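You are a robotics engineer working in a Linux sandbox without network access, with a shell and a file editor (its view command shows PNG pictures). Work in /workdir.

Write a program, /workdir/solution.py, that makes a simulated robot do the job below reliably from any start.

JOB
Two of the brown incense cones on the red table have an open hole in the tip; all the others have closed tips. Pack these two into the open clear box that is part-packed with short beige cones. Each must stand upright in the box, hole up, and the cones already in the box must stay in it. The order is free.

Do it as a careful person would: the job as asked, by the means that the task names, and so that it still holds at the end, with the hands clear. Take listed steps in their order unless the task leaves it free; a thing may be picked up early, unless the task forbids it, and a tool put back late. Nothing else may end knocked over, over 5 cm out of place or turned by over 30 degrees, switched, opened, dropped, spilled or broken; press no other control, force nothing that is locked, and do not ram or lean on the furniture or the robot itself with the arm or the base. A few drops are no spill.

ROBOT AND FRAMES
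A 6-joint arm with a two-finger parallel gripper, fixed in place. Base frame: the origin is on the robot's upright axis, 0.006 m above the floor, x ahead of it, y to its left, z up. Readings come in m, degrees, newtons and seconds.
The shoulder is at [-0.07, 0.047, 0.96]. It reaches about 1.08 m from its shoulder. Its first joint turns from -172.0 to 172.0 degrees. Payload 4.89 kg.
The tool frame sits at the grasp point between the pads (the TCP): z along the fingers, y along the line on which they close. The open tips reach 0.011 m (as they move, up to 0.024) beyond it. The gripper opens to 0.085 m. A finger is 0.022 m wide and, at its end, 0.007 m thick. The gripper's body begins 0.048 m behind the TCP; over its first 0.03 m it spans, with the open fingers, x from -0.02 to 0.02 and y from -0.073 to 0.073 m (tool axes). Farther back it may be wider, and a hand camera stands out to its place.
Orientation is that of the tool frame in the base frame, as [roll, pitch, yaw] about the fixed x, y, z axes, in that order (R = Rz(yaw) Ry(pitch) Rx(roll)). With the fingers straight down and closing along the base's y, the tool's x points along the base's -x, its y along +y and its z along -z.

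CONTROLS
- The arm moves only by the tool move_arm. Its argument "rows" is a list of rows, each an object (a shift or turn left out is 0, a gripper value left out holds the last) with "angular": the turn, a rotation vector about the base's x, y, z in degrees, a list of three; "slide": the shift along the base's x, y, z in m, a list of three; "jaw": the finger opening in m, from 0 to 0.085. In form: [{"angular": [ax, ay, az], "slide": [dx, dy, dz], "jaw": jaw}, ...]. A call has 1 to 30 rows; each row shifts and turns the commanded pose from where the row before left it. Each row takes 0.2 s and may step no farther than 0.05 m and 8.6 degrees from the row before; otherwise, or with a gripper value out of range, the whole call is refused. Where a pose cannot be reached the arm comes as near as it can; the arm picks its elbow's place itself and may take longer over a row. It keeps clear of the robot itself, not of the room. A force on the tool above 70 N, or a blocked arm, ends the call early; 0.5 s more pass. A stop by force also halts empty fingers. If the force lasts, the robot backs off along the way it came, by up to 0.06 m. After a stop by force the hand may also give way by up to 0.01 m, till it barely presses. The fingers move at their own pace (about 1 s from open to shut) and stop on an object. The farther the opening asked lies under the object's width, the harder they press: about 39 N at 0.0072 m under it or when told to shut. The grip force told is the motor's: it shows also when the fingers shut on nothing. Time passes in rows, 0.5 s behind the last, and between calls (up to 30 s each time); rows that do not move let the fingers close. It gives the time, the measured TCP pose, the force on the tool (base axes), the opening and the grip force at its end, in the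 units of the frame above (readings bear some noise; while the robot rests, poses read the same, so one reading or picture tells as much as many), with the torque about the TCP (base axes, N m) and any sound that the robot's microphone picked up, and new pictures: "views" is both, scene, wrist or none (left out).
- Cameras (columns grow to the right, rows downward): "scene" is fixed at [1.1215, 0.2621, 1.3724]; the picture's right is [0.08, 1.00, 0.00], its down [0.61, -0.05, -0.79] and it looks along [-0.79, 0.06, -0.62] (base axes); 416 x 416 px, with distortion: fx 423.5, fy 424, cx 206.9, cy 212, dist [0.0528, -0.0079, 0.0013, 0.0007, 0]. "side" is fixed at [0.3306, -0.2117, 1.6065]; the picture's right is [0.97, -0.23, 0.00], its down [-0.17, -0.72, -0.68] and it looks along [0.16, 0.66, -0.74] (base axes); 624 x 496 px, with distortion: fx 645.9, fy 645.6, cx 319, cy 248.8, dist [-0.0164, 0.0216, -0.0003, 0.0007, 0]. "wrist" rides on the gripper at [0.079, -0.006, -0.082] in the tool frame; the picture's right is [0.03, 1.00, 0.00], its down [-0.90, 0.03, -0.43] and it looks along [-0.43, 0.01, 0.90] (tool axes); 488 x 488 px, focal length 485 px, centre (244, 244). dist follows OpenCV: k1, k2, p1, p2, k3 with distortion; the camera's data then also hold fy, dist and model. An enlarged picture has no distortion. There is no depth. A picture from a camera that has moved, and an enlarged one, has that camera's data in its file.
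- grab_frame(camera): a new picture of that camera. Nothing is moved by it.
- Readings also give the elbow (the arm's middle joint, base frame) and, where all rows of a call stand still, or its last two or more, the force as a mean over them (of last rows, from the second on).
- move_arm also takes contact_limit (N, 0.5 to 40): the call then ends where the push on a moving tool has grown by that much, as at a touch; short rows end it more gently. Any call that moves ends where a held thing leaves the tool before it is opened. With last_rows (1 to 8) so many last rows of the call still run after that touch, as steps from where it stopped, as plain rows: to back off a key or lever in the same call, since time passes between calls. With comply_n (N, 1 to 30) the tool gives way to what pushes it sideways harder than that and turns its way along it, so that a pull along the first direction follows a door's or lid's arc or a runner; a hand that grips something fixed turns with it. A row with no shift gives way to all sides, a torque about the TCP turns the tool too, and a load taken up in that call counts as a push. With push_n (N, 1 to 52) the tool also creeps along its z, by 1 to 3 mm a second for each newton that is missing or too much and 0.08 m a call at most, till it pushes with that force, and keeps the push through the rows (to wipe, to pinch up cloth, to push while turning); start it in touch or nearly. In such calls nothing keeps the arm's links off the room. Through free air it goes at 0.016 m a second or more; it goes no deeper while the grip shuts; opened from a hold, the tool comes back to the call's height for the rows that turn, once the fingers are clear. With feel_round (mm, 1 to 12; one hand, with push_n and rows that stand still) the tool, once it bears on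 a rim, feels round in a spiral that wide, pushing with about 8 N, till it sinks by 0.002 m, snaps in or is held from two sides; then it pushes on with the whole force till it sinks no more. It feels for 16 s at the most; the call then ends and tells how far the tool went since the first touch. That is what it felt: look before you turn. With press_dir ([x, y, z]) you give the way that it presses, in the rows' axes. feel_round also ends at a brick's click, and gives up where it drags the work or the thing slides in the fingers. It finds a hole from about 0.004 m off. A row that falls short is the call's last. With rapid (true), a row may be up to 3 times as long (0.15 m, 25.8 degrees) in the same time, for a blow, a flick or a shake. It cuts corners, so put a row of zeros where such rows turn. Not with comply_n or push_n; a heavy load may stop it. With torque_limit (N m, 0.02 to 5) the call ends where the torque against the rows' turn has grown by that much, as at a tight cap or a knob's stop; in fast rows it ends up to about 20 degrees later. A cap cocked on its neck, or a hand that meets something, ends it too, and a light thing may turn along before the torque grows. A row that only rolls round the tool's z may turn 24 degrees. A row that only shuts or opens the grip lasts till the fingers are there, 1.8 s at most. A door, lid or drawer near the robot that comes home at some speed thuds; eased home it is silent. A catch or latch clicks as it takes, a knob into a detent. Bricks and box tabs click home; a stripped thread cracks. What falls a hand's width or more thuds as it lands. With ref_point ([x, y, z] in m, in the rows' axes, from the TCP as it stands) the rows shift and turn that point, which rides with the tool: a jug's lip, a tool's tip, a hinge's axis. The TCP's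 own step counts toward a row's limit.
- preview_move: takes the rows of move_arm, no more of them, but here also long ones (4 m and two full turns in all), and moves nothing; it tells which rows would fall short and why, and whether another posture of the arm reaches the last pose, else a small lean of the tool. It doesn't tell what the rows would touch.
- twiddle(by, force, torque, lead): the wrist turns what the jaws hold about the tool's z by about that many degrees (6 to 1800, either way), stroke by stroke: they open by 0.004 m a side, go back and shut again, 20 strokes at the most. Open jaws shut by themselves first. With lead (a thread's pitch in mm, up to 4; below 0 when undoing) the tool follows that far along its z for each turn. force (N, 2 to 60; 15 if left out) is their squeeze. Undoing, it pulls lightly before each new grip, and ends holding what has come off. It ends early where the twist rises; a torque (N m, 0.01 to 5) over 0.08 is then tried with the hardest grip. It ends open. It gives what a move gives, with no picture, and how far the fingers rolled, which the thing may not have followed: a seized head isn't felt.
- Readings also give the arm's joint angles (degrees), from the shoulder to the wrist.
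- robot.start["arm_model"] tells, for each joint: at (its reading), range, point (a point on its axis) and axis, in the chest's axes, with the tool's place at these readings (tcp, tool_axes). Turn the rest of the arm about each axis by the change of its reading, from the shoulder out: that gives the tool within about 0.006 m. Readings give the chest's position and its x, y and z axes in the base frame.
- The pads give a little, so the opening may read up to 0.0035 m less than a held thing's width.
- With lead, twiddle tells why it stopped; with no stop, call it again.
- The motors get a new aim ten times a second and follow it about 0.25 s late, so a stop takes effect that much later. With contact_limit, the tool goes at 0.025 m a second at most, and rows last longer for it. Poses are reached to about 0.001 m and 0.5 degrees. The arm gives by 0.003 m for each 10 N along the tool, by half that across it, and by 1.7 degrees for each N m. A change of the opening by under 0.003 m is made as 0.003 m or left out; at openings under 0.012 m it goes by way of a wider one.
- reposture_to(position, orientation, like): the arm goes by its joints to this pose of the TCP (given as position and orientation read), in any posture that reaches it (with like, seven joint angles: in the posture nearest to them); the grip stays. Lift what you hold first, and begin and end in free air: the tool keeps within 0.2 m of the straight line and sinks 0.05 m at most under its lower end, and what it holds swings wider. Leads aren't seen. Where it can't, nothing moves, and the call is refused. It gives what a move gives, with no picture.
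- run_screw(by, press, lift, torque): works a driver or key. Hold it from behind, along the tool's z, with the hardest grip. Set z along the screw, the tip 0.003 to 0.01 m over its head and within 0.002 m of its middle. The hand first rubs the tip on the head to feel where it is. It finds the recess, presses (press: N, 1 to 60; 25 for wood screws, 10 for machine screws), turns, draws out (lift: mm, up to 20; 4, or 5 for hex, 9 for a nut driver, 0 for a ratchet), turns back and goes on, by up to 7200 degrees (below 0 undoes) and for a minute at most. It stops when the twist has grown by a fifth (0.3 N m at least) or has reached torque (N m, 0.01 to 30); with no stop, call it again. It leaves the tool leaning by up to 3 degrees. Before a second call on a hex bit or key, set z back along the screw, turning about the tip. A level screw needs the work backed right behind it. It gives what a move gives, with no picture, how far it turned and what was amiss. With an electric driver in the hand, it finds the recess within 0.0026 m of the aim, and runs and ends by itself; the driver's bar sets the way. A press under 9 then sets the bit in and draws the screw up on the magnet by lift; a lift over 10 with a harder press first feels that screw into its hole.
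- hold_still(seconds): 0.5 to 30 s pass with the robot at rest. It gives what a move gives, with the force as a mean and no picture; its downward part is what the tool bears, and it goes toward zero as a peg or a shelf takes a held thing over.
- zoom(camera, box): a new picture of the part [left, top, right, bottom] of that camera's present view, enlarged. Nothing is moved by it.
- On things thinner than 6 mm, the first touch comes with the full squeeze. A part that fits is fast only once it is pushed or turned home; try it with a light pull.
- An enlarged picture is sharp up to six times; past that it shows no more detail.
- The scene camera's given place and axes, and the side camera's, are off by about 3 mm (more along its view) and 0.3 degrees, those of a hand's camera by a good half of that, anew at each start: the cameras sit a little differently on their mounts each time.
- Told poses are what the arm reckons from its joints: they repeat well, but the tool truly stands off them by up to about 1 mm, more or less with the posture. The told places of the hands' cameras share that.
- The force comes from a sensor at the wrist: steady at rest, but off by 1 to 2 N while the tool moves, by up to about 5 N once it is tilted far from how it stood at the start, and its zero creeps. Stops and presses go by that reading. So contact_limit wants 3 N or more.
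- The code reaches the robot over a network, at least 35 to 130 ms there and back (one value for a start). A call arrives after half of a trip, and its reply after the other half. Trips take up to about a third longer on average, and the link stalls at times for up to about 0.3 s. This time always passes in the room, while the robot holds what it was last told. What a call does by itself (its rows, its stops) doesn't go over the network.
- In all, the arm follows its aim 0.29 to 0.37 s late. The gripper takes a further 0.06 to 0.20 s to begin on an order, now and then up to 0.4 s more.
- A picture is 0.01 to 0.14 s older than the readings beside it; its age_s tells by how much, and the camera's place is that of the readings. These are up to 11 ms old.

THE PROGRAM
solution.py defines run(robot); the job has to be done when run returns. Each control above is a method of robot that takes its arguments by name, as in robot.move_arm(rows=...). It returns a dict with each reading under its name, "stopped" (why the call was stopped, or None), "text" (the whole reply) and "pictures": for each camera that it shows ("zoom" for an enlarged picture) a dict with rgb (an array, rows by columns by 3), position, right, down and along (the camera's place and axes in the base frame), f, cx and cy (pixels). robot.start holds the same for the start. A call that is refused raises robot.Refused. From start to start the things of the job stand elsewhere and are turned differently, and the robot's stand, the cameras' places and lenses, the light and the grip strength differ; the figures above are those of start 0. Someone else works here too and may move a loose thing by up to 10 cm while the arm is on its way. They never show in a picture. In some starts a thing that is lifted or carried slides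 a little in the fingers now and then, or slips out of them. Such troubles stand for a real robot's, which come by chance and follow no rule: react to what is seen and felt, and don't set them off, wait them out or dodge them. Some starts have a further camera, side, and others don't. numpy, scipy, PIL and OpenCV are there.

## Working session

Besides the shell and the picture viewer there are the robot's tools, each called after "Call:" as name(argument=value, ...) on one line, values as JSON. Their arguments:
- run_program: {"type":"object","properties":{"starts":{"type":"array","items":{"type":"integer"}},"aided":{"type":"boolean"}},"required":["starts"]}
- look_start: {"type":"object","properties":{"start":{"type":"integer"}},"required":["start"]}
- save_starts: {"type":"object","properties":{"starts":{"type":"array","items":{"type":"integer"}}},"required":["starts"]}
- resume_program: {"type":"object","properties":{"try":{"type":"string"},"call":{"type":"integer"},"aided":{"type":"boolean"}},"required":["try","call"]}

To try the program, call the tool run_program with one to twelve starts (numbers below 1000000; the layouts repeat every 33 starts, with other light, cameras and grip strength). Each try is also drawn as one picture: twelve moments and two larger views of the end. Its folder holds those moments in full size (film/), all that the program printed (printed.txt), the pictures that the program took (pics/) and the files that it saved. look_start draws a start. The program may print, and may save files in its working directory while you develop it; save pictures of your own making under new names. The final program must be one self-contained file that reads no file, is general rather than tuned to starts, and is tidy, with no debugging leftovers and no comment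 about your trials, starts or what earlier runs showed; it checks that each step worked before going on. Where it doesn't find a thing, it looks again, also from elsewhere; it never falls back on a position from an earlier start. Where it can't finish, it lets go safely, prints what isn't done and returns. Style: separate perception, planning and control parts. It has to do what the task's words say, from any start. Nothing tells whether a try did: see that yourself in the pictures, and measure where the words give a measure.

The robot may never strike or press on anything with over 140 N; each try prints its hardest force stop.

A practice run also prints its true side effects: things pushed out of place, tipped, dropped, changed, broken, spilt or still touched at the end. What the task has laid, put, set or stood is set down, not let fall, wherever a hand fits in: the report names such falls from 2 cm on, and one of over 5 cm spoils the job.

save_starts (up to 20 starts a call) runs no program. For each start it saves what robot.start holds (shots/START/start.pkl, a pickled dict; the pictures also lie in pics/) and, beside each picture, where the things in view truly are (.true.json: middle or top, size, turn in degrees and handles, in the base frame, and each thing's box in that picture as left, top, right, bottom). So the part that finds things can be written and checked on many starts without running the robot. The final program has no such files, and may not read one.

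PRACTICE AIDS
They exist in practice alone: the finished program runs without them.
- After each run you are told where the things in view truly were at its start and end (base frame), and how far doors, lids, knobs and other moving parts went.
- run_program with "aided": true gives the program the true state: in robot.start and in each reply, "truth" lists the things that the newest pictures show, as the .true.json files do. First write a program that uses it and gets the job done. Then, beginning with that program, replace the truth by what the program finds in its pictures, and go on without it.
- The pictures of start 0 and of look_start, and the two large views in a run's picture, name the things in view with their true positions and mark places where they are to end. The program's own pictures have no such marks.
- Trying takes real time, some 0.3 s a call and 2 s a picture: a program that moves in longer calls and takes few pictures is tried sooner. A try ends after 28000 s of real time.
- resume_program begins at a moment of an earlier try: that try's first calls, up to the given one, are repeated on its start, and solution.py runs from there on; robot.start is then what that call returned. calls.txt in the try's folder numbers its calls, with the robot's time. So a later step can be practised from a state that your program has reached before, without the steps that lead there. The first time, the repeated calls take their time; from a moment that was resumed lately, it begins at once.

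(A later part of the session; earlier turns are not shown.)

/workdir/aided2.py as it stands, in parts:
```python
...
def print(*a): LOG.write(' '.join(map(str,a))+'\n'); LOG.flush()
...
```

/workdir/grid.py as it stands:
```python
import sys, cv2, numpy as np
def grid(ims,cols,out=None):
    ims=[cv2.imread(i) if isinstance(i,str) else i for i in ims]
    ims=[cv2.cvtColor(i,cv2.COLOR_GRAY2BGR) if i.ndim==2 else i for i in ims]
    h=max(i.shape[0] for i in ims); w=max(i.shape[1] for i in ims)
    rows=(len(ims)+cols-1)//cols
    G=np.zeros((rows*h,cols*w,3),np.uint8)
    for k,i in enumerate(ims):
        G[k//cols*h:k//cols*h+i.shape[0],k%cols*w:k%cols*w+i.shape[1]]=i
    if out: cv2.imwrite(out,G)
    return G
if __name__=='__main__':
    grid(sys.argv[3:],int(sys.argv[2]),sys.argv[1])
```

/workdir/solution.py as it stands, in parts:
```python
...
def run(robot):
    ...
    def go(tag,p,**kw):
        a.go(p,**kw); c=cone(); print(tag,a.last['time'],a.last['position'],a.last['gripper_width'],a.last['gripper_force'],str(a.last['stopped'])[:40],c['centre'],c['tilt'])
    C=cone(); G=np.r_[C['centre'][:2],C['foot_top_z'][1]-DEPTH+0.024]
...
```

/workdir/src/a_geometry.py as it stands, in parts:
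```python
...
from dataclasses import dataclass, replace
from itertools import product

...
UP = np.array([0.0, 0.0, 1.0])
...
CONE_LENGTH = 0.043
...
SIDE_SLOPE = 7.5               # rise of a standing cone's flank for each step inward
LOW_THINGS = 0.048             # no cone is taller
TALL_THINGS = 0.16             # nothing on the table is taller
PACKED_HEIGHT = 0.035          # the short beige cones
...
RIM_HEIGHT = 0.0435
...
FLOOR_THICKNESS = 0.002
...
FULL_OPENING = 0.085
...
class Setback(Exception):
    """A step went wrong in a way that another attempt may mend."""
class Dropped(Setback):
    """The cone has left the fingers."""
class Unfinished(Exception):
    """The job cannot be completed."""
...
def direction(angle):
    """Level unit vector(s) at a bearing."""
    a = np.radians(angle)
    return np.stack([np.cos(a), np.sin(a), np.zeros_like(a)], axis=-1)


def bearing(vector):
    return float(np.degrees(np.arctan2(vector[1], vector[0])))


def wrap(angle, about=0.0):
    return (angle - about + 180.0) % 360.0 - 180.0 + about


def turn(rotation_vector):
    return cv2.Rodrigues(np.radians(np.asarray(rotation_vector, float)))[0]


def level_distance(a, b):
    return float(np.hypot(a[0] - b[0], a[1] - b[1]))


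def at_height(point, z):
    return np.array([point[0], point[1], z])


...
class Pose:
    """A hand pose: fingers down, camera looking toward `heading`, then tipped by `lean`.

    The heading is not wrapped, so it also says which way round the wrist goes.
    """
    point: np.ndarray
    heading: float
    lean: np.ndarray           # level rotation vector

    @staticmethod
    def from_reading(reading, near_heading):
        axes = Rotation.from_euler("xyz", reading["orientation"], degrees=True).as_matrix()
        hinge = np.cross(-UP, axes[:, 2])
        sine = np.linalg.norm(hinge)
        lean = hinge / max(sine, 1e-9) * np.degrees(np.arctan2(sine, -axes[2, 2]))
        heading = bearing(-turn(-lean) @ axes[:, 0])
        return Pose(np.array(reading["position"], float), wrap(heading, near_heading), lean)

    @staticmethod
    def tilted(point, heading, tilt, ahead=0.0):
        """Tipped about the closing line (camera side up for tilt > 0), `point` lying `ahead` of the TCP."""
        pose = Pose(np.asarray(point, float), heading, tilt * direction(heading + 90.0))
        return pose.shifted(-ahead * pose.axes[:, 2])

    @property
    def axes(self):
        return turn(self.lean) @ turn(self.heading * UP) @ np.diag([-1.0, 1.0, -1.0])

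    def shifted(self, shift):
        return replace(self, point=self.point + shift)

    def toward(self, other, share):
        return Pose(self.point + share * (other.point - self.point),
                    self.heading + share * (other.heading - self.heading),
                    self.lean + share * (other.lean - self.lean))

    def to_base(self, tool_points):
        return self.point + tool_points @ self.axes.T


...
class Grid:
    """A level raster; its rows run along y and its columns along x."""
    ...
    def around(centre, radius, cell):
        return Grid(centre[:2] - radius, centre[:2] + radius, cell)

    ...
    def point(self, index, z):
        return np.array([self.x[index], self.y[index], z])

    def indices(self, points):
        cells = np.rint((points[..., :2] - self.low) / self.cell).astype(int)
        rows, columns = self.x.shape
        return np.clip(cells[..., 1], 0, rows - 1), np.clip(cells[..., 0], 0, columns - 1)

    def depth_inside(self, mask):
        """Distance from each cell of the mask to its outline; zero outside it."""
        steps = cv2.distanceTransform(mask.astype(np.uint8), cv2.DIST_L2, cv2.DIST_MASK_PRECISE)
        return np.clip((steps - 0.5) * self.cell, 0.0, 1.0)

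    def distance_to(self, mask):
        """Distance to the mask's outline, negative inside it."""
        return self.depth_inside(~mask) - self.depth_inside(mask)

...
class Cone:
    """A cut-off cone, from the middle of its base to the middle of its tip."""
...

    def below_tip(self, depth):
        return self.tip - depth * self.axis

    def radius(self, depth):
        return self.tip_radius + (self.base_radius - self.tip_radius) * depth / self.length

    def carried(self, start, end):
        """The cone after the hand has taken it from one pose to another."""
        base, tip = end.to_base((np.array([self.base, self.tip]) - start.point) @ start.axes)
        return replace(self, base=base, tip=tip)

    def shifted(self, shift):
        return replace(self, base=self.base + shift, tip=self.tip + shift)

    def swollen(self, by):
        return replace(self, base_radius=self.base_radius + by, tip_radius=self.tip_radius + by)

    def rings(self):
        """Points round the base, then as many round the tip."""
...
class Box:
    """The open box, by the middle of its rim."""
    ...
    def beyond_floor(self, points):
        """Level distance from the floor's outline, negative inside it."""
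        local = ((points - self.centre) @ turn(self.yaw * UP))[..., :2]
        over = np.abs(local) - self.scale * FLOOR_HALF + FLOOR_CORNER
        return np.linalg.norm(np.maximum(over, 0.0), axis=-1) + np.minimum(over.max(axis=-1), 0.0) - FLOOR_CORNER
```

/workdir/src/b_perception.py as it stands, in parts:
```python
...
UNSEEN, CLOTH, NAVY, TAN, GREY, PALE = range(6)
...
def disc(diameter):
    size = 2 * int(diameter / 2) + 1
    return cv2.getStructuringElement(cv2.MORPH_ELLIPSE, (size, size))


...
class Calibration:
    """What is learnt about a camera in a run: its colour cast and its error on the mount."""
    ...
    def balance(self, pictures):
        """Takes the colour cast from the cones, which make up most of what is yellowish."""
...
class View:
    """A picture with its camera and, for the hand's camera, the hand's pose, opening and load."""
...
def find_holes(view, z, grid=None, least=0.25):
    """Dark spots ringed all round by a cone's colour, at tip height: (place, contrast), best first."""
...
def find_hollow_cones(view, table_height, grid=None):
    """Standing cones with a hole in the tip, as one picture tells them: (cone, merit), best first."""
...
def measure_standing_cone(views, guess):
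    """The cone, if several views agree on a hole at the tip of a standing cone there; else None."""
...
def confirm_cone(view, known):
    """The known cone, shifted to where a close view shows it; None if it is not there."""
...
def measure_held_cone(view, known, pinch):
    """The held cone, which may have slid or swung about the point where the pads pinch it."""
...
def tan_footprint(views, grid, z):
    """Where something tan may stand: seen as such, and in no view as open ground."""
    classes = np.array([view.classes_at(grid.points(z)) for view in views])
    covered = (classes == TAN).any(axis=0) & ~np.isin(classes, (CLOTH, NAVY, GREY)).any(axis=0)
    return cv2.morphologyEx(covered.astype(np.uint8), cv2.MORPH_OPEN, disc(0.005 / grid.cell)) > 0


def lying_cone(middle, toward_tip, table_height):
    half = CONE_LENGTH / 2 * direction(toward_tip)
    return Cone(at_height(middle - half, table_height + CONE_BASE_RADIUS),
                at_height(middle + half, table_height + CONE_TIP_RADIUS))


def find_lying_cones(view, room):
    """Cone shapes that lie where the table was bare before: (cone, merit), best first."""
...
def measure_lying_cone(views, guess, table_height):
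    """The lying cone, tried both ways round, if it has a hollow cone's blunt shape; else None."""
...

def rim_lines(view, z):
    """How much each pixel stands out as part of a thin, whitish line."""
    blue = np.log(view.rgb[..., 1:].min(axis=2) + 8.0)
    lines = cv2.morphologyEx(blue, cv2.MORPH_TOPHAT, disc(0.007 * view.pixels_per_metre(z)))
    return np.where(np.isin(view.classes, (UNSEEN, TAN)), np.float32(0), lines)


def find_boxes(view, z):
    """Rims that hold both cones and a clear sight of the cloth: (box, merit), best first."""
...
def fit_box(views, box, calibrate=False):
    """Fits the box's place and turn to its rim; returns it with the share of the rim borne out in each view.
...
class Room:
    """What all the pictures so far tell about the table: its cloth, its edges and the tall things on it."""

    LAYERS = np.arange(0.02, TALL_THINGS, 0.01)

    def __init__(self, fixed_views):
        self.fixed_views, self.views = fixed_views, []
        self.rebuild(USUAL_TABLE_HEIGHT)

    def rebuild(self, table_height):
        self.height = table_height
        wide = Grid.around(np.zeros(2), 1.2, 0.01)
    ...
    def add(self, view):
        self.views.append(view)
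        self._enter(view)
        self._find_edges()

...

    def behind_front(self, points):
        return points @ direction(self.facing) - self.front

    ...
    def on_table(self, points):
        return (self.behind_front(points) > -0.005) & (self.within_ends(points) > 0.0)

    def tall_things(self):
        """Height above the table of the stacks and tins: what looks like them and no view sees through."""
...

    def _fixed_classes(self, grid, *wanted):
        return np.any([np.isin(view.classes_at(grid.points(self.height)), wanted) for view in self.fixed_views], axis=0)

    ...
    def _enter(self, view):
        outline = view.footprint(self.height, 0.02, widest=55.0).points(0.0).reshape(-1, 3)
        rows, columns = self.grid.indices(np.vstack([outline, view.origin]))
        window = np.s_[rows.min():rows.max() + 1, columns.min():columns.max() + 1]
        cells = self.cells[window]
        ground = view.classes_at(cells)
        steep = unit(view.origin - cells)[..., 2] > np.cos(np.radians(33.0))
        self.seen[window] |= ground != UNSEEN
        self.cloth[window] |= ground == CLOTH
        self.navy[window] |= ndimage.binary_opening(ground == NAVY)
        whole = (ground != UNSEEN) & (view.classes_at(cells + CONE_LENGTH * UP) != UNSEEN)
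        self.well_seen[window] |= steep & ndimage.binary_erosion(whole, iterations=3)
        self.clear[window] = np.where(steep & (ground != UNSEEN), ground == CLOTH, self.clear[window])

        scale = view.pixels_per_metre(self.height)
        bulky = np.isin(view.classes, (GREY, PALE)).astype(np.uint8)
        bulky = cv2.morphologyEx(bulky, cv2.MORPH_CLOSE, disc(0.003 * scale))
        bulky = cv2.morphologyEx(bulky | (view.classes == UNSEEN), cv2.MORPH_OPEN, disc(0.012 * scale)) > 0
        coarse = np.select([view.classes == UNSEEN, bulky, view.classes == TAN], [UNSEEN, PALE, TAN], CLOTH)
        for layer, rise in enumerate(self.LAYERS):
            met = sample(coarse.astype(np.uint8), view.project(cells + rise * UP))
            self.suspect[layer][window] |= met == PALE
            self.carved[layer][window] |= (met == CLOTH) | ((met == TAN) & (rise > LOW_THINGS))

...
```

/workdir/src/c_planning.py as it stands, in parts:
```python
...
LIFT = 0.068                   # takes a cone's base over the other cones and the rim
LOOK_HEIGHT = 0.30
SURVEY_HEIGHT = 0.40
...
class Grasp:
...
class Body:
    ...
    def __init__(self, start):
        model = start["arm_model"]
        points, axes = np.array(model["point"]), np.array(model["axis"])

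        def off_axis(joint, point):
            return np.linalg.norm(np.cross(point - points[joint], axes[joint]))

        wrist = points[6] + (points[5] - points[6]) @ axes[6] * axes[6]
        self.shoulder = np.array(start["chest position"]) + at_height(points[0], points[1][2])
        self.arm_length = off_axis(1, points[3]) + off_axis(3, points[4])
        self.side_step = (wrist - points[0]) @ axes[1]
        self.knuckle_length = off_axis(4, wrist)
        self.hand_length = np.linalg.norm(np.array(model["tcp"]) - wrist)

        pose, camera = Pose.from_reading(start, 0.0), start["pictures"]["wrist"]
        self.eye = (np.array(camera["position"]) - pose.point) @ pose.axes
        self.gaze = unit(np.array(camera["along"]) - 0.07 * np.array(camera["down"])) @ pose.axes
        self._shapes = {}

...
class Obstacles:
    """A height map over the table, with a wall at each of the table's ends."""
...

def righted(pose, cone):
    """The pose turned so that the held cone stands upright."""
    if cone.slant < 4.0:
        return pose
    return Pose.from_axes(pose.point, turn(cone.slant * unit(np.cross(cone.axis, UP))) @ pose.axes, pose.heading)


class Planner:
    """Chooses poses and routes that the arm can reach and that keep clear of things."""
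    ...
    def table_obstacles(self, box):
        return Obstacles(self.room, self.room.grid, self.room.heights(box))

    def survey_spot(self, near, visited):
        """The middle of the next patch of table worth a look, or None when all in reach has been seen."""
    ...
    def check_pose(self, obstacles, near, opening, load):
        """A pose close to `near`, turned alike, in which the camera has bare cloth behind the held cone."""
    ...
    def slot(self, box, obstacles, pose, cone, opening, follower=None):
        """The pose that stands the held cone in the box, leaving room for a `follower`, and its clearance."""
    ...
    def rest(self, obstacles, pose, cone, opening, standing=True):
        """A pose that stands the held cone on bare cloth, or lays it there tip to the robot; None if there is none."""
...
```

```bash
cd /workdir && cut -c1-120 runs/008_start20/printed.txt | head -6
python3 - <<'E'
import re
p='src/a_geometry.py'; s=open(p).read()
old=s[s.index('    @staticmethod\n    def from_reading'):s.index('    @staticmethod\n    def tilted')]
new='''    @staticmethod
    def from_axes(point, axes, near_heading):
        hinge = np.cross(-UP, axes[:, 2])
        sine = np.linalg.norm(hinge)
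        lean = hinge / max(sine, 1e-9) * np.degrees(np.arctan2(sine, -axes[2, 2]))
        heading = bearing(-turn(-lean) @ axes[:, 0])
        return Pose(np.array(point, float), wrap(heading, near_heading), lean)

    @staticmethod
    def from_reading(reading, near_heading):
        axes = Rotation.from_euler("xyz", reading["orientation"], degrees=True).as_matrix()
        return Pose.from_axes(reading["position"], axes, near_heading)

'''
s=s.replace(old,new)
s=s.replace('''    @property
    def axes(self):
        return turn(self.lean)''','''    @cached_property
    def axes(self):
        return turn(self.lean)''')
s=s.replace('from itertools import product','from functools import cached_property\nfrom itertools import product')
s=s.replace('''    def toward(self, other, share):''','''    def headed(self, heading):
        """Swung about the upright through the TCP, lean and all."""
        return Pose(self.point, heading, turn((heading - self.heading) * UP) @ self.lean)

    def effort(self, other):
        """The length of the move to another pose, a turn counting as the shift that takes as long."""
        swing = abs(other.heading - self.heading) + np.linalg.norm(other.lean - self.lean)
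        return float(max(np.linalg.norm(other.point - self.point), 0.0055 * swing))

    def toward(self, other, share):''')
s=s.replace('''    def below_tip(self, depth):''','''    @property
    def lying(self):
        return self.slant > 60.0

    @property
    def lowest(self):
        return float(self.rings()[:, 2].min())

    def below_tip(self, depth):''')
open(p,'w').write(s)

p='src/b_perception.py'; s=open(p).read()
s=s.replace("LAYERS = np.arange(0.02, TALL_THINGS, 0.01)","LAYERS = np.arange(0.02, TALL_THINGS - 0.005, 0.01)")
s=s.replace('''    def behind_front(self, points):''','''    @property
    def bare(self):
        """Where the latest view from above showed nothing on the cloth."""
        return ~ndimage.binary_opening(~self.clear)

    @property
    def surface(self):
        return self.on_table(self.cells) & (self.grid.distance_to(self.cloth | self.cloth_from_afar) < 0.08)

    def behind_front(self, points):''')
s=s.replace("ground == CLOTH, self.clear[window])","np.isin(ground, (CLOTH, NAVY)), self.clear[window])")
s=s.replace('''    def _fixed_classes(self, grid''','''    def heights(self, box):
        """A coarse height map of all that stands on the table; what has not been seen counts as tall."""
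        heights = np.where(self.seen, np.maximum(self.tall_things(), LOW_THINGS * ~self.bare), TALL_THINGS)
        if box:
            heights[box.beyond_floor(self.cells) < 0.016] = LOW_THINGS
        return heights * (self.behind_front(self.cells) > 0.0)

    def heights_near(self, grid, views, box, without=None, packed=()):
        """A fine height map from close views of the grid's middle, `without` a cone that is to be grasped."""
        points = grid.points(self.height)
        beyond = box.beyond_floor(points)
        covered = tan_footprint(views, grid, self.height + 0.004) & ((beyond < 0.002) | (beyond > 0.012))
        if without:
            rows, columns = grid.indices(without.swollen(0.004).rings())
            outline = cv2.convexHull(np.column_stack([columns, rows]).astype(np.int32))
            covered = cv2.fillConvexPoly(covered.astype(np.uint8), outline, 0)
            covered = cv2.morphologyEx(covered, cv2.MORPH_OPEN, disc(0.007 / grid.cell)) > 0
        fine = np.minimum(covered * 0.006 + SIDE_SLOPE * grid.depth_inside(covered),
                          np.where(beyond < 0.002, FLOOR_THICKNESS + PACKED_HEIGHT, LOW_THINGS))
        fine[(beyond > 0.0015) & (beyond < 0.012)] = RIM_HEIGHT + 0.0015
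        for cone in packed:
            flank = SIDE_SLOPE * (cone.base_radius - np.linalg.norm((points - cone.base)[..., :2], axis=-1))
            fine = np.maximum(fine, np.minimum(flank, cone.tip[2] - self.height))
        coarse = self.heights(box)[self.grid.indices(points)]
        close = np.linalg.norm(points - points.mean(axis=(0, 1)), axis=-1) < 0.09
        return np.where(close & (coarse <= LOW_THINGS), fine, coarse)

    def _fixed_classes(self, grid''')
open(p,'w').write(s)
E
cat > src/d_control.py <<'E'
# --------------------------------------------------------------------------
# Control
# --------------------------------------------------------------------------

# Paces, in metres for each row.
BRISK, CARRYING, GENTLE, CAREFUL, CREEPING = 0.045, 0.03, 0.012, 0.005, 0.001
SQUEEZE = 0.004                # how far under the cone's width the fingers are sent
TOUCH = 4.5                    # newtons


class Arm:
    """Takes the hand through poses and keeps track of the cone that it holds."""

    def __init__(self, robot):
        self.robot, self.reading = robot, robot.start
        joints = robot.start["joint angles"]
        self.pose = Pose.from_reading(robot.start, joints[0] - joints[-1])     # as last ordered
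        self._jaw = self.opening
        self._held = None

    @property
    def opening(self):
        return float(self.reading["gripper_width"])

    @property
    def measured(self):
        return Pose.from_reading(self.reading, self.pose.heading)

    def load(self, pose=None):
        """The held cone with the hand at a pose, by default the ordered one; None if the hand is empty."""
        return self._held and self._held[0].carried(self._held[1], pose or self.pose)

    def note_load(self, cone):
        self._held = (cone, self.measured)

    def follow(self, poses, pace=BRISK, jaw=None, guarded=False, picture=False):
        """Goes through the poses; tells whether it arrived, which a guarded move does not if it touches."""
        rows, last = [], self.pose
        for target in poses:
            start, count = last, int(np.ceil(last.effort(target) / pace - 1e-6))
            for step in range(count):
                pose = start.toward(target, (step + 1) / count)
                swing = Rotation.from_matrix(pose.axes @ last.axes.T).as_rotvec(degrees=True)
                rows.append(({"slide": (pose.point - last.point).tolist(), "angular": swing.tolist()}, pose))
                last = pose
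        closing = 0 if jaw is None else 2 + int(np.ceil(abs(jaw - self.opening) / 0.016))
        rows += [({}, last) for _ in range(max(int(picture or not rows), closing - len(rows)))]
        if jaw is not None:
            rows[0][0]["jaw"] = self._jaw = float(np.clip(jaw, 0.0, FULL_OPENING))
        options = {"contact_limit": TOUCH} if guarded else {}
        while rows:
            batch, rows = rows[:30], rows[30:]
            if picture and not rows:
                options["views"] = "wrist"
            if not self._send(batch, options):
                if guarded:
                    return False
                raise Setback("the arm was stopped on its way")
        return True

    def _send(self, batch, options):
        try:
            self.reading = self.robot.move_arm(rows=[row for row, _ in batch], **options)
        except self.robot.Refused as refusal:
            raise Setback(f"a move was refused: {refusal}") from refusal
        self.pose = batch[-1][1]
        fell_short = "out of reach" in self.reading["text"]
        if self.reading["stopped"] or fell_short:
            joints = self.reading["joint angles"]
            self.pose = Pose.from_reading(self.reading, joints[0] - joints[-1])
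        if self._held and not self._gripping():
            self._held = None
            raise Dropped("the cone has slipped out of the fingers")
        if fell_short:
            raise Setback("a pose was out of reach")
        return not self.reading["stopped"]

    def _gripping(self):
        return self.opening > self._jaw + 0.0008 and self.reading["gripper_force"] > 3.0

    def grip(self, cone, width):
        """Closes on a cone of a known width, and makes sure that it is held."""
        self.follow([], jaw=width - SQUEEZE)
        if not self._gripping() or self.opening > width + 0.005:
            raise Setback("the fingers did not close on the cone")
        self.note_load(cone)

    def set_down(self, pose):
        """Lowers the held cone straight to a pose until it bears; fails if that is not at the height expected."""
        if self.follow([pose.shifted(0.007 * UP)], CAREFUL, guarded=True):
            touched = not self.follow([pose.shifted(-0.005 * UP)], CREEPING, guarded=True)
            if touched:
                return
        self.rise(pose.point[2] + LIFT - self.pose.point[2])
        raise Setback("the cone did not come to stand at the height expected")

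    def release(self):
        self._held = None
        self.follow([], jaw=self.opening + 0.004)

    def rise(self, by=LIFT, picture=False):
        self.follow([self.pose.shifted(by * UP)], GENTLE, picture=picture)


E
cat > src/e_job.py <<'E'
# --------------------------------------------------------------------------
# The job
# --------------------------------------------------------------------------

CONES_WANTED = 2
ATTEMPTS = 14
SEARCHES = 3
STRONG_LEAD = 0.55


class Job:
    """Finds the box and the hollow cones, and packs the cones one by one, checking each step."""

    def __init__(self, robot):
        self.arm = Arm(robot)
        self.calibration = Calibration()
        self.room = Room([View(picture, Calibration()) for name, picture in robot.start["pictures"].items()
                          if name != "wrist"])
        self.planner = Planner(robot.start, self.room)
        self.box, self.box_views = None, []
        self.box_leads, self.cone_leads = [], []       # (thing, merit) from single pictures
        self.known, self.packed = [], []               # measured cones on the table and in the box
        self.focus, self.visited = self.room.hub, []   # where the search goes on, and where it has been
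        self.disturbed = False                         # whether a cone may have fallen over

    def run(self):
        for _ in range(ATTEMPTS):
            try:
                if self.box is None:
                    self.find_box()
                if len(self.packed) >= CONES_WANTED:
                    return
                if not self.arm.load():
                    self.fetch_cone()
                if self.arm.load():
                    self.pack()
            except Setback as setback:
                print(f"Setback: {setback}.")
                self.recover(setback)
        if len(self.packed) < CONES_WANTED:
            raise Unfinished("too many attempts went wrong")

    # Looking

    def travel(self, pose, jaw=None, picture=False):
        load = self.arm.load()
        route = self.planner.route(self.planner.table_obstacles(self.box), self.arm.pose, pose,
                                   max(self.arm.opening, jaw or 0.0), load)
        self.arm.follow(route, CARRYING if load else BRISK, jaw=jaw, picture=picture)

    def view(self):
        """The picture that came with the last move."""
        arm = self.arm
        return View(arm.reading["pictures"]["wrist"], self.calibration, arm.measured, arm.opening, arm.load(arm.measured))

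    def look(self, target, eye, heading=None):
        pose = self.planner.look(target, eye, self.arm.pose.heading if heading is None else heading)
        if self.arm.load() or self.arm.opening > FULL_OPENING - 0.003:
            self.travel(pose, picture=True)
        else:
            self.travel(pose)
            self.arm.follow([], jaw=FULL_OPENING, picture=True)
        view = self.view()
        if len(self.room.views) < 4:
            self.calibration.balance([earlier.rgb for earlier in self.room.views + [view]])
        self.room.add(view)
        return view

    def look_round(self, target, spread=0.065):
        """Views of a place from four sides."""
        ground = at_height(target, self.room.height)
        sides = self.room.facing + np.array([180.0, 270.0, 0.0, 90.0])
        return [self.look(ground + 0.02 * UP, ground + LOOK_HEIGHT * UP + spread * side) for side in direction(sides)]

    def scan(self, spot):
        """Looks at a patch of the table and notes what may be the box or a hollow cone."""
        self.visited.append(spot)
        self.focus = spot
        ground = at_height(spot, self.room.height)
        view = self.look(ground, ground + SURVEY_HEIGHT * UP - 0.06 * direction(bearing(spot)))
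        if self.box is None:
            self.box_leads += find_boxes(view, self.room.height + RIM_HEIGHT)
        self.cone_leads += find_hollow_cones(view, self.room.height)
        if self.disturbed:
            self.cone_leads += find_lying_cones(view, self.room)

    def scan_further(self):
        """Scans the next patch; tells whether one was left."""
        spot = self.planner.survey_spot(self.focus, self.visited)
        if spot is not None:
            self.scan(spot)
        return spot is not None

    def search_afresh(self, focus):
        self.room.well_seen[:] = False
        self.focus, self.visited = focus, []

    # The box

    def find_box(self):
        for _ in range(SEARCHES):
            while self.box_leads or self.scan_further():
                if self.box_leads:
                    lead = max(self.box_leads, key=lambda item: item[1])[0]
                    self.box_leads = [item for item in self.box_leads if level_distance(item[0].centre, lead.centre) > 0.03]
                    if self.study_box(lead):
                        return
            self.search_afresh(self.focus)
        raise Unfinished("the open box was not found")

    def study_box(self, lead):
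        """Measures the box from all round, which also settles the table's height and the camera's mount."""
        ground = at_height(lead.centre, self.room.height)
        ahead = bearing(ground) - 10.0
        views = [self.look(lead.centre, ground + LOOK_HEIGHT * UP - 0.04 * direction(ahead), ahead)]
        closer = [box for box, _ in find_boxes(views[0], lead.centre[2]) if level_distance(box.centre, ground) < 0.11]
        if not closer:
            return False
        box, mount = closer[0], self.calibration.mount
        above = at_height(box.centre, self.room.height + LOOK_HEIGHT)
        for swing, back in ((-100.0, 0.13), (-100.0, -0.04), (0.0, -0.05), (100.0, -0.04), (100.0, 0.13), (20.0, 0.14)):
            views.append(self.look(box.centre, above - back * direction(ahead + swing), ahead + swing))
        box, support = fit_box(views, box, calibrate=True)
        if np.median(support) < 0.4 or abs(box.scale - 1.0) > 0.12:
            self.calibration.mount = mount
            return False
        self.room.rebuild(box.table_height)
        self.take_stock(box, views)
        return True

    def review_box(self):
        """Looks into the box anew."""
        views = self.look_round(self.box.centre, 0.045)
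        box, support = fit_box(views, self.box)
        if np.median(support) < 0.4:
            self.lose_box()
        self.take_stock(box, views)

    def take_stock(self, box, views):
        self.box, self.box_views, self.box_leads = box, views, []
        self.packed = find_packed_cones(views, box)

    def lose_box(self):
        self.search_afresh(self.box.centre)
        self.box, self.box_leads = None, [(self.box, 1.0)]
        raise Setback("the box is not where it was")

    # The cones

    def open_leads(self):
        """The leads that are not to a cone already measured, best first."""
        self.cone_leads = [(cone, merit) for cone, merit in self.cone_leads
                           if all(level_distance(cone.middle, other.middle) > 0.016 for other in self.known + self.packed)]
        return sorted(self.cone_leads, key=lambda item: -item[1])

    def find_cones(self):
        """Searches until all cones that are still to be packed are measured, or at least one is."""
        for _ in range(SEARCHES):
            while (missing := CONES_WANTED - len(self.packed) - len(self.known)) > 0:
                leads = self.open_leads()
                if (not leads or leads[0][1] < STRONG_LEAD) and self.scan_further():
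                    continue
                if not leads:
                    break
                self.inspect(leads[0][0])
            if missing:
                self.search_afresh(self.focus)
            if self.known:
                return
        raise Unfinished("no further hollow cone was found")

    def inspect(self, lead):
        """Looks closely at a lead and, if it is a hollow cone, measures it and its surroundings."""
        self.cone_leads = [item for item in self.cone_leads
                           if level_distance(item[0].middle, lead.middle) > 0.016 or item[0].lying != lead.lying]
        views = self.look_round(lead.middle)
        cone = measure_lead(views, lead, self.room.height)
        if cone and all(level_distance(cone.middle, other.middle) > 0.012 for other in self.known + self.packed):
            self.known.append(cone)
            self.cone_views[cone] = views

    def fetch_cone(self):
        """Ends with a hollow cone upright in the hand, or with a fallen one a step nearer to that."""
        self.find_cones()
        cone = min(self.known, key=lambda candidate: (not candidate.lying, candidate.length))
        grid = Grid.around(cone.middle, 0.22, 0.001)
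        obstacles = Obstacles(self.room, grid, self.room.heights_near(grid, self.cone_views.pop(cone), self.box, cone))
        self.known.remove(cone)
        self.last_seen = cone.middle
        if cone.lying:
            self.stand_up(cone, obstacles)
            return
        grasps = self.planner.grasps(cone, obstacles, bearing(cone.middle))
        if not grasps:
            raise Setback("there is no room to grasp the cone")
        self.pick(cone, grasps[0])

    def stand_up(self, cone, obstacles):
        """Stands a fallen cone on the cloth; where the hand cannot lean enough for that, lays it down handier."""
        table = self.planner.table_obstacles(self.box)
        for standing, leans in ((True, [32.0, 40.0, 46.0, 52.0, 58.0, 64.0]), (False, [-30.0, -15.0, 0.0, 15.0, 30.0])):
            for grasp in self.planner.grasps(cone, obstacles, bearing(cone.middle), leans)[:5]:
                if self.planner.rest(table, grasp.pose, cone, grasp.opening, standing):
                    self.pick(cone, grasp)
                    self.put_aside(standing)
                    return
        raise Setback("there is no room to grasp the fallen cone")

    def pick(self, cone, grasp):
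        """Goes down round the cone, seeing twice on the way that it is still there, grips it and lifts it."""
        arm, pose = self.arm, grasp.pose
        arm.follow([], jaw=grasp.opening)
        self.travel(pose.shifted(LIFT * UP), picture=True)
        for rest_of_way in (0.025, 0.0, None):
            seen = confirm_cone(self.view(), cone)
            if seen is None:
                raise Setback("the cone is not where it was")
            if rest_of_way is not None:
                pose, cone = pose.shifted(at_height(seen.middle - cone.middle, 0.0)), seen
                if not arm.follow([pose.shifted(rest_of_way * UP)], CAREFUL, guarded=True, picture=True):
                    raise Setback("the hand met something on its way down")
        arm.grip(centred(cone, arm.measured, grasp.depth), 2 * cone.radius(grasp.depth))
        self.pinch = grasp.depth
        arm.rise()

    def put_aside(self, standing=True):
        """Sets the held cone down on bare cloth."""
        arm = self.arm
        pose = self.planner.rest(self.planner.table_obstacles(self.box), arm.pose, arm.load(), arm.opening + 0.012, standing)
        if pose is None:
            raise Setback("there is no bare place for the cone")
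        self.travel(pose.shifted(LIFT * UP))
        arm.set_down(pose)
        cone = arm.load()
        arm.release()
        arm.follow([], jaw=arm.opening + 0.008)
        arm.rise()
        self.last_seen = cone.middle
        self.cone_leads.append((cone, 2.0))

    def pack(self):
        """Sees how the cone sits in the fingers and where the box is, stands the cone in it and checks the result."""
        arm = self.arm
        grid = Grid.around(self.box.centre, 0.12, 0.001)
        content = Obstacles(self.room, grid, self.room.heights_near(grid, self.box_views, self.box, packed=self.packed))
        follower = None
        if len(self.packed) + 1 < CONES_WANTED:
            follower = Cone(np.zeros(3), (self.known[0].length if self.known else CONE_LENGTH) * UP)

        def plan():
            return self.planner.slot(self.box, content, arm.pose, arm.load(), arm.opening + 0.004, follower)

        above = plan()[0].shifted(LIFT * UP)
        self.travel(self.planner.check_pose(self.planner.table_obstacles(self.box), above, arm.opening, arm.load(above)),
                    picture=True)
        held = arm.load(arm.measured)
        arm.note_load(measure_held_cone(self.view(), held, held.below_tip(self.pinch)))
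        pose, room = plan()
        if room < 0.0005 and np.linalg.norm(pose.lean) > 7.0:
            self.put_aside()
            return
        if room < -0.003:
            raise Setback("the free place in the box is too tight")

        self.travel(pose.shifted(LIFT * UP), picture=True)
        box, support = fit_box([self.view()], self.box)
        shift = box.centre - self.box.centre
        if support[0] < 0.2 or np.linalg.norm(shift) > 0.004 or abs(box.yaw - self.box.yaw) > 3.0:
            self.lose_box()
        arm.set_down(pose.shifted(0.5 * shift))
        arm.release()
        arm.rise()
        before, self.last_seen = len(self.packed), self.box.centre
        self.review_box()
        if len(self.packed) <= before:
            raise Setback("the cone is not seen standing in the box")

    # Mishaps

    def recover(self, setback):
        """Gets the hand clear and, if it is empty, looks where the cone was last."""
        if isinstance(setback, Dropped):
            self.last_seen = self.arm.pose.point
        self.withdraw()
        if not self.arm.load() and self.last_seen is not None:
            spot, self.last_seen, self.disturbed = self.last_seen, None, True
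            self.known = [cone for cone in self.known if level_distance(cone.middle, spot) > 0.12]
            self.cone_leads = []
            self.search_afresh(spot)
            self.scan(spot)

    def withdraw(self):
        """Lifts the hand straight out from among the things, first freeing whatever empty fingers may touch."""
        arm = self.arm
        lacking = self.room.height + LIFT + 0.045 - arm.pose.point[2]
        if lacking > 0.005:
            if not arm.load() and arm.reading["gripper_force"] > 3.0:
                arm.release()
            arm.rise(lacking)

    def give_up(self):
        """Leaves nothing in the hand, and the hand clear."""
        if self.arm.load():
            self.put_aside(not self.arm.load().lying)
        self.withdraw()


def run(robot):
    job = Job(robot)
    try:
        job.run()
        print("Both hollow cones stand in the box, hole up.")
    except (Unfinished, Setback) as reason:
        job.give_up()
        print(f"Not done: {len(job.packed)} of {CONES_WANTED} hollow cones are packed; {reason}.")
E
python3 - <<'E'
p='/workdir/src/e_job.py'; s=open(p).read()
s=s.replace('''        self.disturbed = False  ''','''        self.cone_views = {}
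        self.last_seen, self.pinch = None, 0.0         # of the cone that is being handled
        self.disturbed = False  ''')
open(p,'w').write(s)
p='/workdir/src/c_planning.py'; s=open(p).read()
s=s.replace('''def righted(pose, cone):''','''def centred(cone, pose, depth):
    """The cone as closing fingers leave it: midway between them."""
    closing = pose.axes[:, 1]
    return cone.shifted((pose.point - cone.below_tip(depth)) @ closing * closing)


def righted(pose, cone):''')
open(p,'w').write(s)
p='/workdir/src/b_perception.py'; s=open(p).read()
s=s.replace('''def rim_lines(view, z):''','''def measure_lead(views, lead, table_height):
    """The hollow cone that close views show at about a lead's place, or None."""
    if lead.lying:
        return measure_lying_cone(views, lying_cone(lead.middle, bearing(lead.axis), table_height), table_height)
    nearby = Grid.around(lead.tip, 0.03, 0.0006)
    sightings = [item for view in views for item in find_hollow_cones(view, table_height, nearby)
                 if level_distance(item[0].tip, lead.tip) < 0.018]
    return measure_standing_cone(views, max(sightings, key=lambda item: item[1])[0]) if sightings else None


def find_packed_cones(views, box):
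    """The cones that stand upright in the box with a hole at the top."""
    grid = Grid.around(box.centre, 0.075, 0.0006)
    sightings = [item for view in views for item in find_holes(view, box.floor_height + CONE_LENGTH, grid, least=0.45)]
    tried, packed = [], []
    for tip, _ in sorted(sightings, key=lambda item: -item[1]):
        if box.beyond_floor(tip) < -0.004 and all(level_distance(tip, other) > 0.01 for other in tried):
            tried.append(tip)
            cone = measure_standing_cone(views, Cone(at_height(tip, box.floor_height), tip))
            if cone and cone.length > PACKED_HEIGHT + 0.001:
                packed.append(cone)
    return packed


def rim_lines(view, z):''')
open(p,'w').write(s)
E
cat > devtail.py <<'E'


# ---- development tracing (never part of the final file) ----
import pickle as _pk, time as _tm, traceback as _tb
_LOG = None; _REC = []; _STATE = {}
def _say(*a):
    if _LOG: _LOG.write(' '.join(map(str, a)) + '\n'); _LOG.flush()
def _fmt(x):
    if isinstance(x, Cone): return f'Cone(b={np.round(x.base*1e3,1).tolist()} d={np.round((x.tip-x.base)*1e3,1).tolist()} r={x.base_radius*1e3:.1f}/{x.tip_radius*1e3:.1f})'
    if isinstance(x, Box): return f'Box({np.round(at_height(x.centre,x.floor_height)*1e3,1).tolist()} {x.yaw:.1f} {x.scale:.3f})'
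    if isinstance(x, Pose): return f'Pose({np.round(x.point*1e3).astype(int).tolist()} h={x.heading:.0f} tilt={x.lean@direction(x.heading+90.):.0f}/{x.lean@direction(x.heading):.0f})'
    if isinstance(x, Grasp): return f'Grasp({_fmt(x.pose)} o={x.opening*1e3:.0f} d={x.depth*1e3:.1f})'
    if isinstance(x, (list, tuple)): return '[' + ', '.join(_fmt(v) for v in x[:3]) + (f' +{len(x)-3}' if len(x) > 3 else '') + ']'
    if isinstance(x, np.ndarray): return str(np.round(x, 3).tolist()) if x.size < 12 else 'arr'
    if isinstance(x, float): return f'{x:.4f}'
    return str(x) if isinstance(x, (bool, int, str, type(None), Exception)) else '.'
def _truth():
    out = []
    for t in _STATE.get('truth') or []:
        if 'hollow' in t['name']: out.append(f"{np.round(np.array(t['centre'])*1e3).astype(int).tolist()}t{t['tilt']}")
        if t['name'] == 'open box': out.append(f"box{np.round(np.array(t['top'])*1e3).astype(int).tolist()}{t['yaw']}")
    return ' '.join(sorted(out))
def _trace(owner, name, args=False, truth=False, quiet=False):
    fn = owner[name] if isinstance(owner, dict) else getattr(owner, name)
    def wrapped(*a, **k):
        t0 = _tm.process_time(); r = fn(*a, **k)
        if r or not quiet:
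            _say(f'#{len(_REC)}', name, _fmt([v for v in a if _fmt(v) != '.']) if args else '', '->', _fmt(r), f'({_tm.process_time()-t0:.1f}s)', ('TRUE ' + _truth()) if truth else '')
        return r
    owner.__setitem__(name, wrapped) if isinstance(owner, dict) else setattr(owner, name, wrapped)
class _Proxy:
    def __init__(s, robot): s.r = robot; s.start = robot.start; s.Refused = robot.Refused; _STATE['truth'] = robot.start.get('truth')
    def move_arm(s, **k):
        r = s.r.move_arm(**k); _REC.append((k, r))
        if r.get('truth'): _STATE['truth'] = r['truth']
        extra = [l for l in r['text'].split('\n') if 'sound' in l or 'hear' in l or 'reach' in l]
        if r['stopped'] or extra or k['rows'][0].get('jaw', 1) < 0.022: _say(f'#{len(_REC)}', 't', r['time'], r['position'], 'jaw', k['rows'][0].get('jaw'), 'w', r['gripper_width'], r['gripper_force'], 'F', r['ft_force'], (r['stopped'] or '')[:60], extra)
        return r
_run = run
def run(robot):
    global _LOG
    _LOG = open('log.txt', 'w'); g = globals()
    for n in ('measure_lead', 'confirm_cone', 'fit_box', 'find_packed_cones'): _trace(g, n, truth=True)
    _trace(g, 'measure_held_cone', args=True, truth=True)
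    for n in ('find_lying_cones', 'find_boxes'): _trace(g, n, quiet=True)
    for n in ('grasps', 'slot', 'rest', 'check_pose'): _trace(Planner, n)
    for n in ('scan', 'recover'): _trace(Job, n, args=True)
    _trace(Job, 'open_leads', quiet=True)
    try: _run(_Proxy(robot))
    except Exception: _say(_tb.format_exc()); print('CRASH', _tb.format_exc()[-300:])
    finally:
        _say('END', _REC[-1][1]['time'] if _REC else 0, _truth())
        _pk.dump((robot.start, _REC), open('rec.pkl', 'wb'))
E
cat > build.sh <<'E'
cd /workdir; cat src/[a-z]_*.py > sol.py
if [ "$1" = dev ]; then cat sol.py devtail.py > solution.py; elif [ "$1" = final ]; then cp sol.py solution.py; fi
python3 -m py_compile sol.py; python3 -m pyflakes sol.py 2>/dev/null; wc -l sol.py
E
sh build.sh dev; python3 --version
```

```text
down 22.5 [0.2043, 0.5779, 0.804] 0.0324 0.0 None [0.205, 0.578, 0.786] 0
grip 24.9 [0.2056, 0.5786, 0.8044] 0.02 30.1 None [0.207, 0.579, 0.786] 1
ease 26.2 [0.205, 0.5777, 0.8043] 0.02 18.7 None [0.206, 0.578, 0.786] 1
lift 27.7 [0.2051, 0.5779, 0.8682] 0.0164 0.1 stopped in row 5: the held thing left th [0.205, 0.579, 0.786] 0
then 29.6 [0.2051, 0.5779, 0.8684] 0.0164 0.1 None [0.205, 0.579, 0.786] 0
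1630 sol.py
Python 3.13.15
```

Call:
run_program(starts=[0], aided=true)

```text
start 0: the program ran to its end; ended at 103 s after 38 calls; force stops 0; side effects: none; picture: runs/009_start0/film.png
truly, at the start (base frame, m): dark hollow-tipped incense cone middle [0.264, 0.668, 0.773], turned 168.0 degrees; open box top [0.665, 0.204, 0.755], turned -38.0 degrees; dark hollow-tipped incense cone middle [0.408, 0.41, 0.777], turned 142.0 degrees; pale slim incense cone middle [0.365, 0.569, 0.774], turned -47.0 degrees; pale slim incense cone middle [0.384, 0.548, 0.771], turned -47.0 degrees; pale slim incense cone middle [0.387, 0.571, 0.771], turned -47.0 degrees; pale slim incense cone middle [0.409, 0.487, 0.772], turned -8.0 degrees; pale slim incense cone middle [0.385, 0.593, 0.771], turned -47.0 degrees; pale slim incense cone middle [0.404, 0.557, 0.771], turned -47.0 degrees; pale slim incense cone middle [0.405, 0.583, 0.771], turned -47.0 degrees; pale slim incense cone middle [0.402, 0.605, 0.771], turned -47.0 degrees; clear box lid middle [0.374, 0.701, 0.806], turned -46.0 degrees; pale slim incense cone middle [0.424, 0.555, 0.771], turned -47.0 degrees; pale slim incense cone middle [0.43, 0.534, 0.772], turned -47.0 degrees; clear box lid middle [0.375, 0.701, 0.802], turned -46.0 degrees; pale slim incense cone middle [0.436, 0.513, 0.772], turned -47.0 degrees
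truly, at the end (base frame, m): dark hollow-tipped incense cone middle [0.674, 0.169, 0.775], turned -42.0 degrees; open box top [0.665, 0.204, 0.755], turned -38.0 degrees; dark hollow-tipped incense cone middle [0.408, 0.41, 0.777], turned 142.0 degrees; short incense cone middle [0.649, 0.234, 0.776], turned -37.0 degrees; short incense cone middle [0.633, 0.2, 0.772], turned -38.0 degrees; short incense cone middle [0.619, 0.215, 0.77], turned -38.0 degrees; part-packed cone box middle [0.665, 0.204, 0.776], turned -38.0 degrees; short incense cone middle [0.665, 0.222, 0.77], turned -38.0 degrees; short incense cone middle [0.682, 0.208, 0.772], turned -38.0 degrees; short incense cone middle [0.648, 0.218, 0.769], turned -37.0 degrees; short incense cone middle [0.632, 0.232, 0.77], turned -38.0 degrees; short incense cone middle [0.666, 0.205, 0.771], turned -37.0 degrees; short incense cone middle [0.698, 0.196, 0.772], turned -38.0 degrees; short incense cone middle [0.683, 0.191, 0.773], turned -39.0 degrees; short incense cone middle [0.665, 0.237, 0.772], turned -38.0 degrees; short incense cone middle [0.647, 0.249, 0.773], turned -37.0 degrees
Both hollow cones stand in the box, hole up.
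```

```bash
cd /workdir && cut -c1-330 runs/009_start0/log.txt; python3 - <<'E'
import pickle,numpy as np,cv2
from grid import grid
st,rec=pickle.load(open('runs/009_start0/rec.pkl','rb'))
ims=[]
for i,(k,r) in enumerate(rec):
    if r['pictures'].get('wrist'):
        im=cv2.resize(np.array(r['pictures']['wrist']['rgb'])[...,::-1].astype('u1'),(210,210),interpolation=cv2.INTER_AREA); cv2.putText(im,str(i+1),(3,15),0,.5,(0,255,255),1); ims.append(im)
grid(ims,7,'my/g.png')
E
```

```text
#1 scan [[0.478, 0.356, 0.76]] -> None (0.5s) 
#2 scan [[0.446, 0.588, 0.76]] -> None (0.5s) 
#3 scan [[0.31, 0.604, 0.76]] -> None (0.5s) 
#4 scan [[0.758, 0.496, 0.76]] -> None (0.7s) 
#5 find_boxes  -> [[Box([665.8, 203.0, 762.0] -39.0 1.000), 1.1712]] (0.4s) 
#5 scan [[0.746, 0.2, 0.76]] -> None (0.6s) 
#6 find_boxes  -> [[Box([664.1, 204.9, 762.0] -39.0 1.000), 1.0696]] (0.2s) 
#12 fit_box  -> [Box([664.0, 204.7, 754.7] -38.4 0.996), [0.969, 0.844, 0.969, 0.969, 0.969, 0.917, 0.917]] (0.2s) TRUE [264, 668, 773]t0 [408, 410, 777]t0 box[665, 204, 755]-38.0
#12 find_packed_cones  -> [] (0.5s) TRUE [264, 668, 773]t0 [408, 410, 777]t0 box[665, 204, 755]-38.0
#12 open_leads  -> [[Cone(b=[408.6, 412.0, 760.0] d=[0.0, 0.0, 43.0] r=11.8/6.2), 1.3000], [Cone(b=[406.5, 411.4, 760.0] d=[0.0, 0.0, 43.0] r=11.8/6.2), 1.3000], [Cone(b=[409.3, 408.0, 760.0] d=[0.0, 0.0, 43.0] r=11.8/6.2), 1.1646] +3] (0.0s) 
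#16 measure_lead  -> Cone(b=[407.4, 410.5, 754.5] d=[-0.6, -0.5, 40.6] r=11.6/6.8) (0.1s) TRUE [264, 668, 773]t0 [408, 410, 777]t0 box[665, 204, 755]-38.0
#16 open_leads  -> [[Cone(b=[264.4, 660.6, 760.0] d=[0.0, 0.0, 43.0] r=11.8/6.2), 0.7313], [Cone(b=[981.0, 54.7, 760.0] d=[0.0, 0.0, 43.0] r=11.8/6.2), 0.2315], [Cone(b=[658.5, 235.8, 760.0] d=[0.0, 0.0, 43.0] r=11.8/6.2), 0.2226]] (0.0s) 
#20 measure_lead  -> Cone(b=[262.4, 668.3, 753.8] d=[-1.6, -3.1, 36.1] r=12.2/7.7) (0.1s) TRUE [264, 668, 773]t0 [408, 410, 777]t0 box[665, 204, 755]-38.0
#20 grasps  -> [Grasp(Pose([261, 662, 798] h=83 tilt=-12/0) o=35 d=15.0), Grasp(Pose([260, 661, 798] h=73 tilt=-16/0) o=35 d=15.0), Grasp(Pose([261, 661, 798] h=83 tilt=-16/0) o=35 d=15.0) +79] (0.7s) 
#22 confirm_cone  -> Cone(b=[262.4, 668.5, 753.9] d=[-1.7, -3.4, 35.9] r=12.1/7.4) (0.0s) TRUE [264, 668, 773]t0 [408, 410, 777]t0 box[665, 204, 755]-38.0
#23 confirm_cone  -> Cone(b=[262.4, 668.8, 753.9] d=[-1.8, -3.6, 35.7] r=12.1/7.3) (0.0s) TRUE [264, 668, 773]t0 [408, 410, 777]t0 box[665, 204, 755]-38.0
#24 confirm_cone  -> Cone(b=[262.6, 669.4, 754.0] d=[-1.8, -3.6, 35.6] r=12.3/7.2) (0.0s) TRUE [264, 668, 773]t0 [408, 410, 777]t0 box[665, 204, 755]-38.0
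#25 t 69.6 [0.2606, 0.6622, 0.7987] jaw 0.014569134328479741 w 0.018 17.2 F [0.0, -0.1, 1.2]  []
#26 slot  -> [Pose([674, 172, 800] h=-128 tilt=-6/2), -0.0001] (1.0s) 
#26 check_pose  -> Pose([674, 172, 868] h=-128 tilt=-6/2) (0.0s) 
#28 measure_held_cone [Cone(b=[673.2, 169.3, 820.5] d=[-0.1, 0.1, 35.9] r=12.1/7.3), [0.673, 0.169, 0.841]] -> Cone(b=[673.2, 169.3, 820.5] d=[-0.1, 0.1, 35.9] r=12.1/7.3) (0.0s) TRUE [408, 410, 777]t0 [672, 168, 840]t6 box[665, 204, 755]-38.0
#28 slot  -> [Pose([674, 172, 800] h=-128 tilt=-6/2), -0.0001] (1.0s) 
#29 fit_box  -> [Box([664.3, 204.9, 754.7] -38.2 0.996), [0.625]] (0.0s) TRUE [408, 410, 777]t0 [672, 168, 840]t6 box[665, 204, 755]-38.0
#31 t 90.4 [0.6736, 0.172, 0.8017] jaw None w 0.018 17.4 F [0.0, 0.2, 0.2] stopped in row 7: the force on the tool changed by as much a []
#38 fit_box  -> [Box([664.1, 204.8, 754.7] -38.4 0.996), [0.958, 0.979, 0.979, 0.969]] (0.1s) TRUE [408, 410, 777]t0 [674, 169, 775]t0 box[665, 204, 755]-38.0
#38 find_packed_cones  -> [Cone(b=[673.2, 169.7, 756.1] d=[3.6, 1.9, 36.3] r=11.6/6.7), Cone(b=[663.4, 236.6, 755.3] d=[-1.8, -3.6, 37.1] r=11.0/7.8)] (0.6s) TRUE [408, 410, 777]t0 [674, 169, 775]t0 box[665, 204, 755]-38.0
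END 103.0 [408, 410, 777]t0 [674, 169, 775]t0 box[665, 204, 755]-38.0
```

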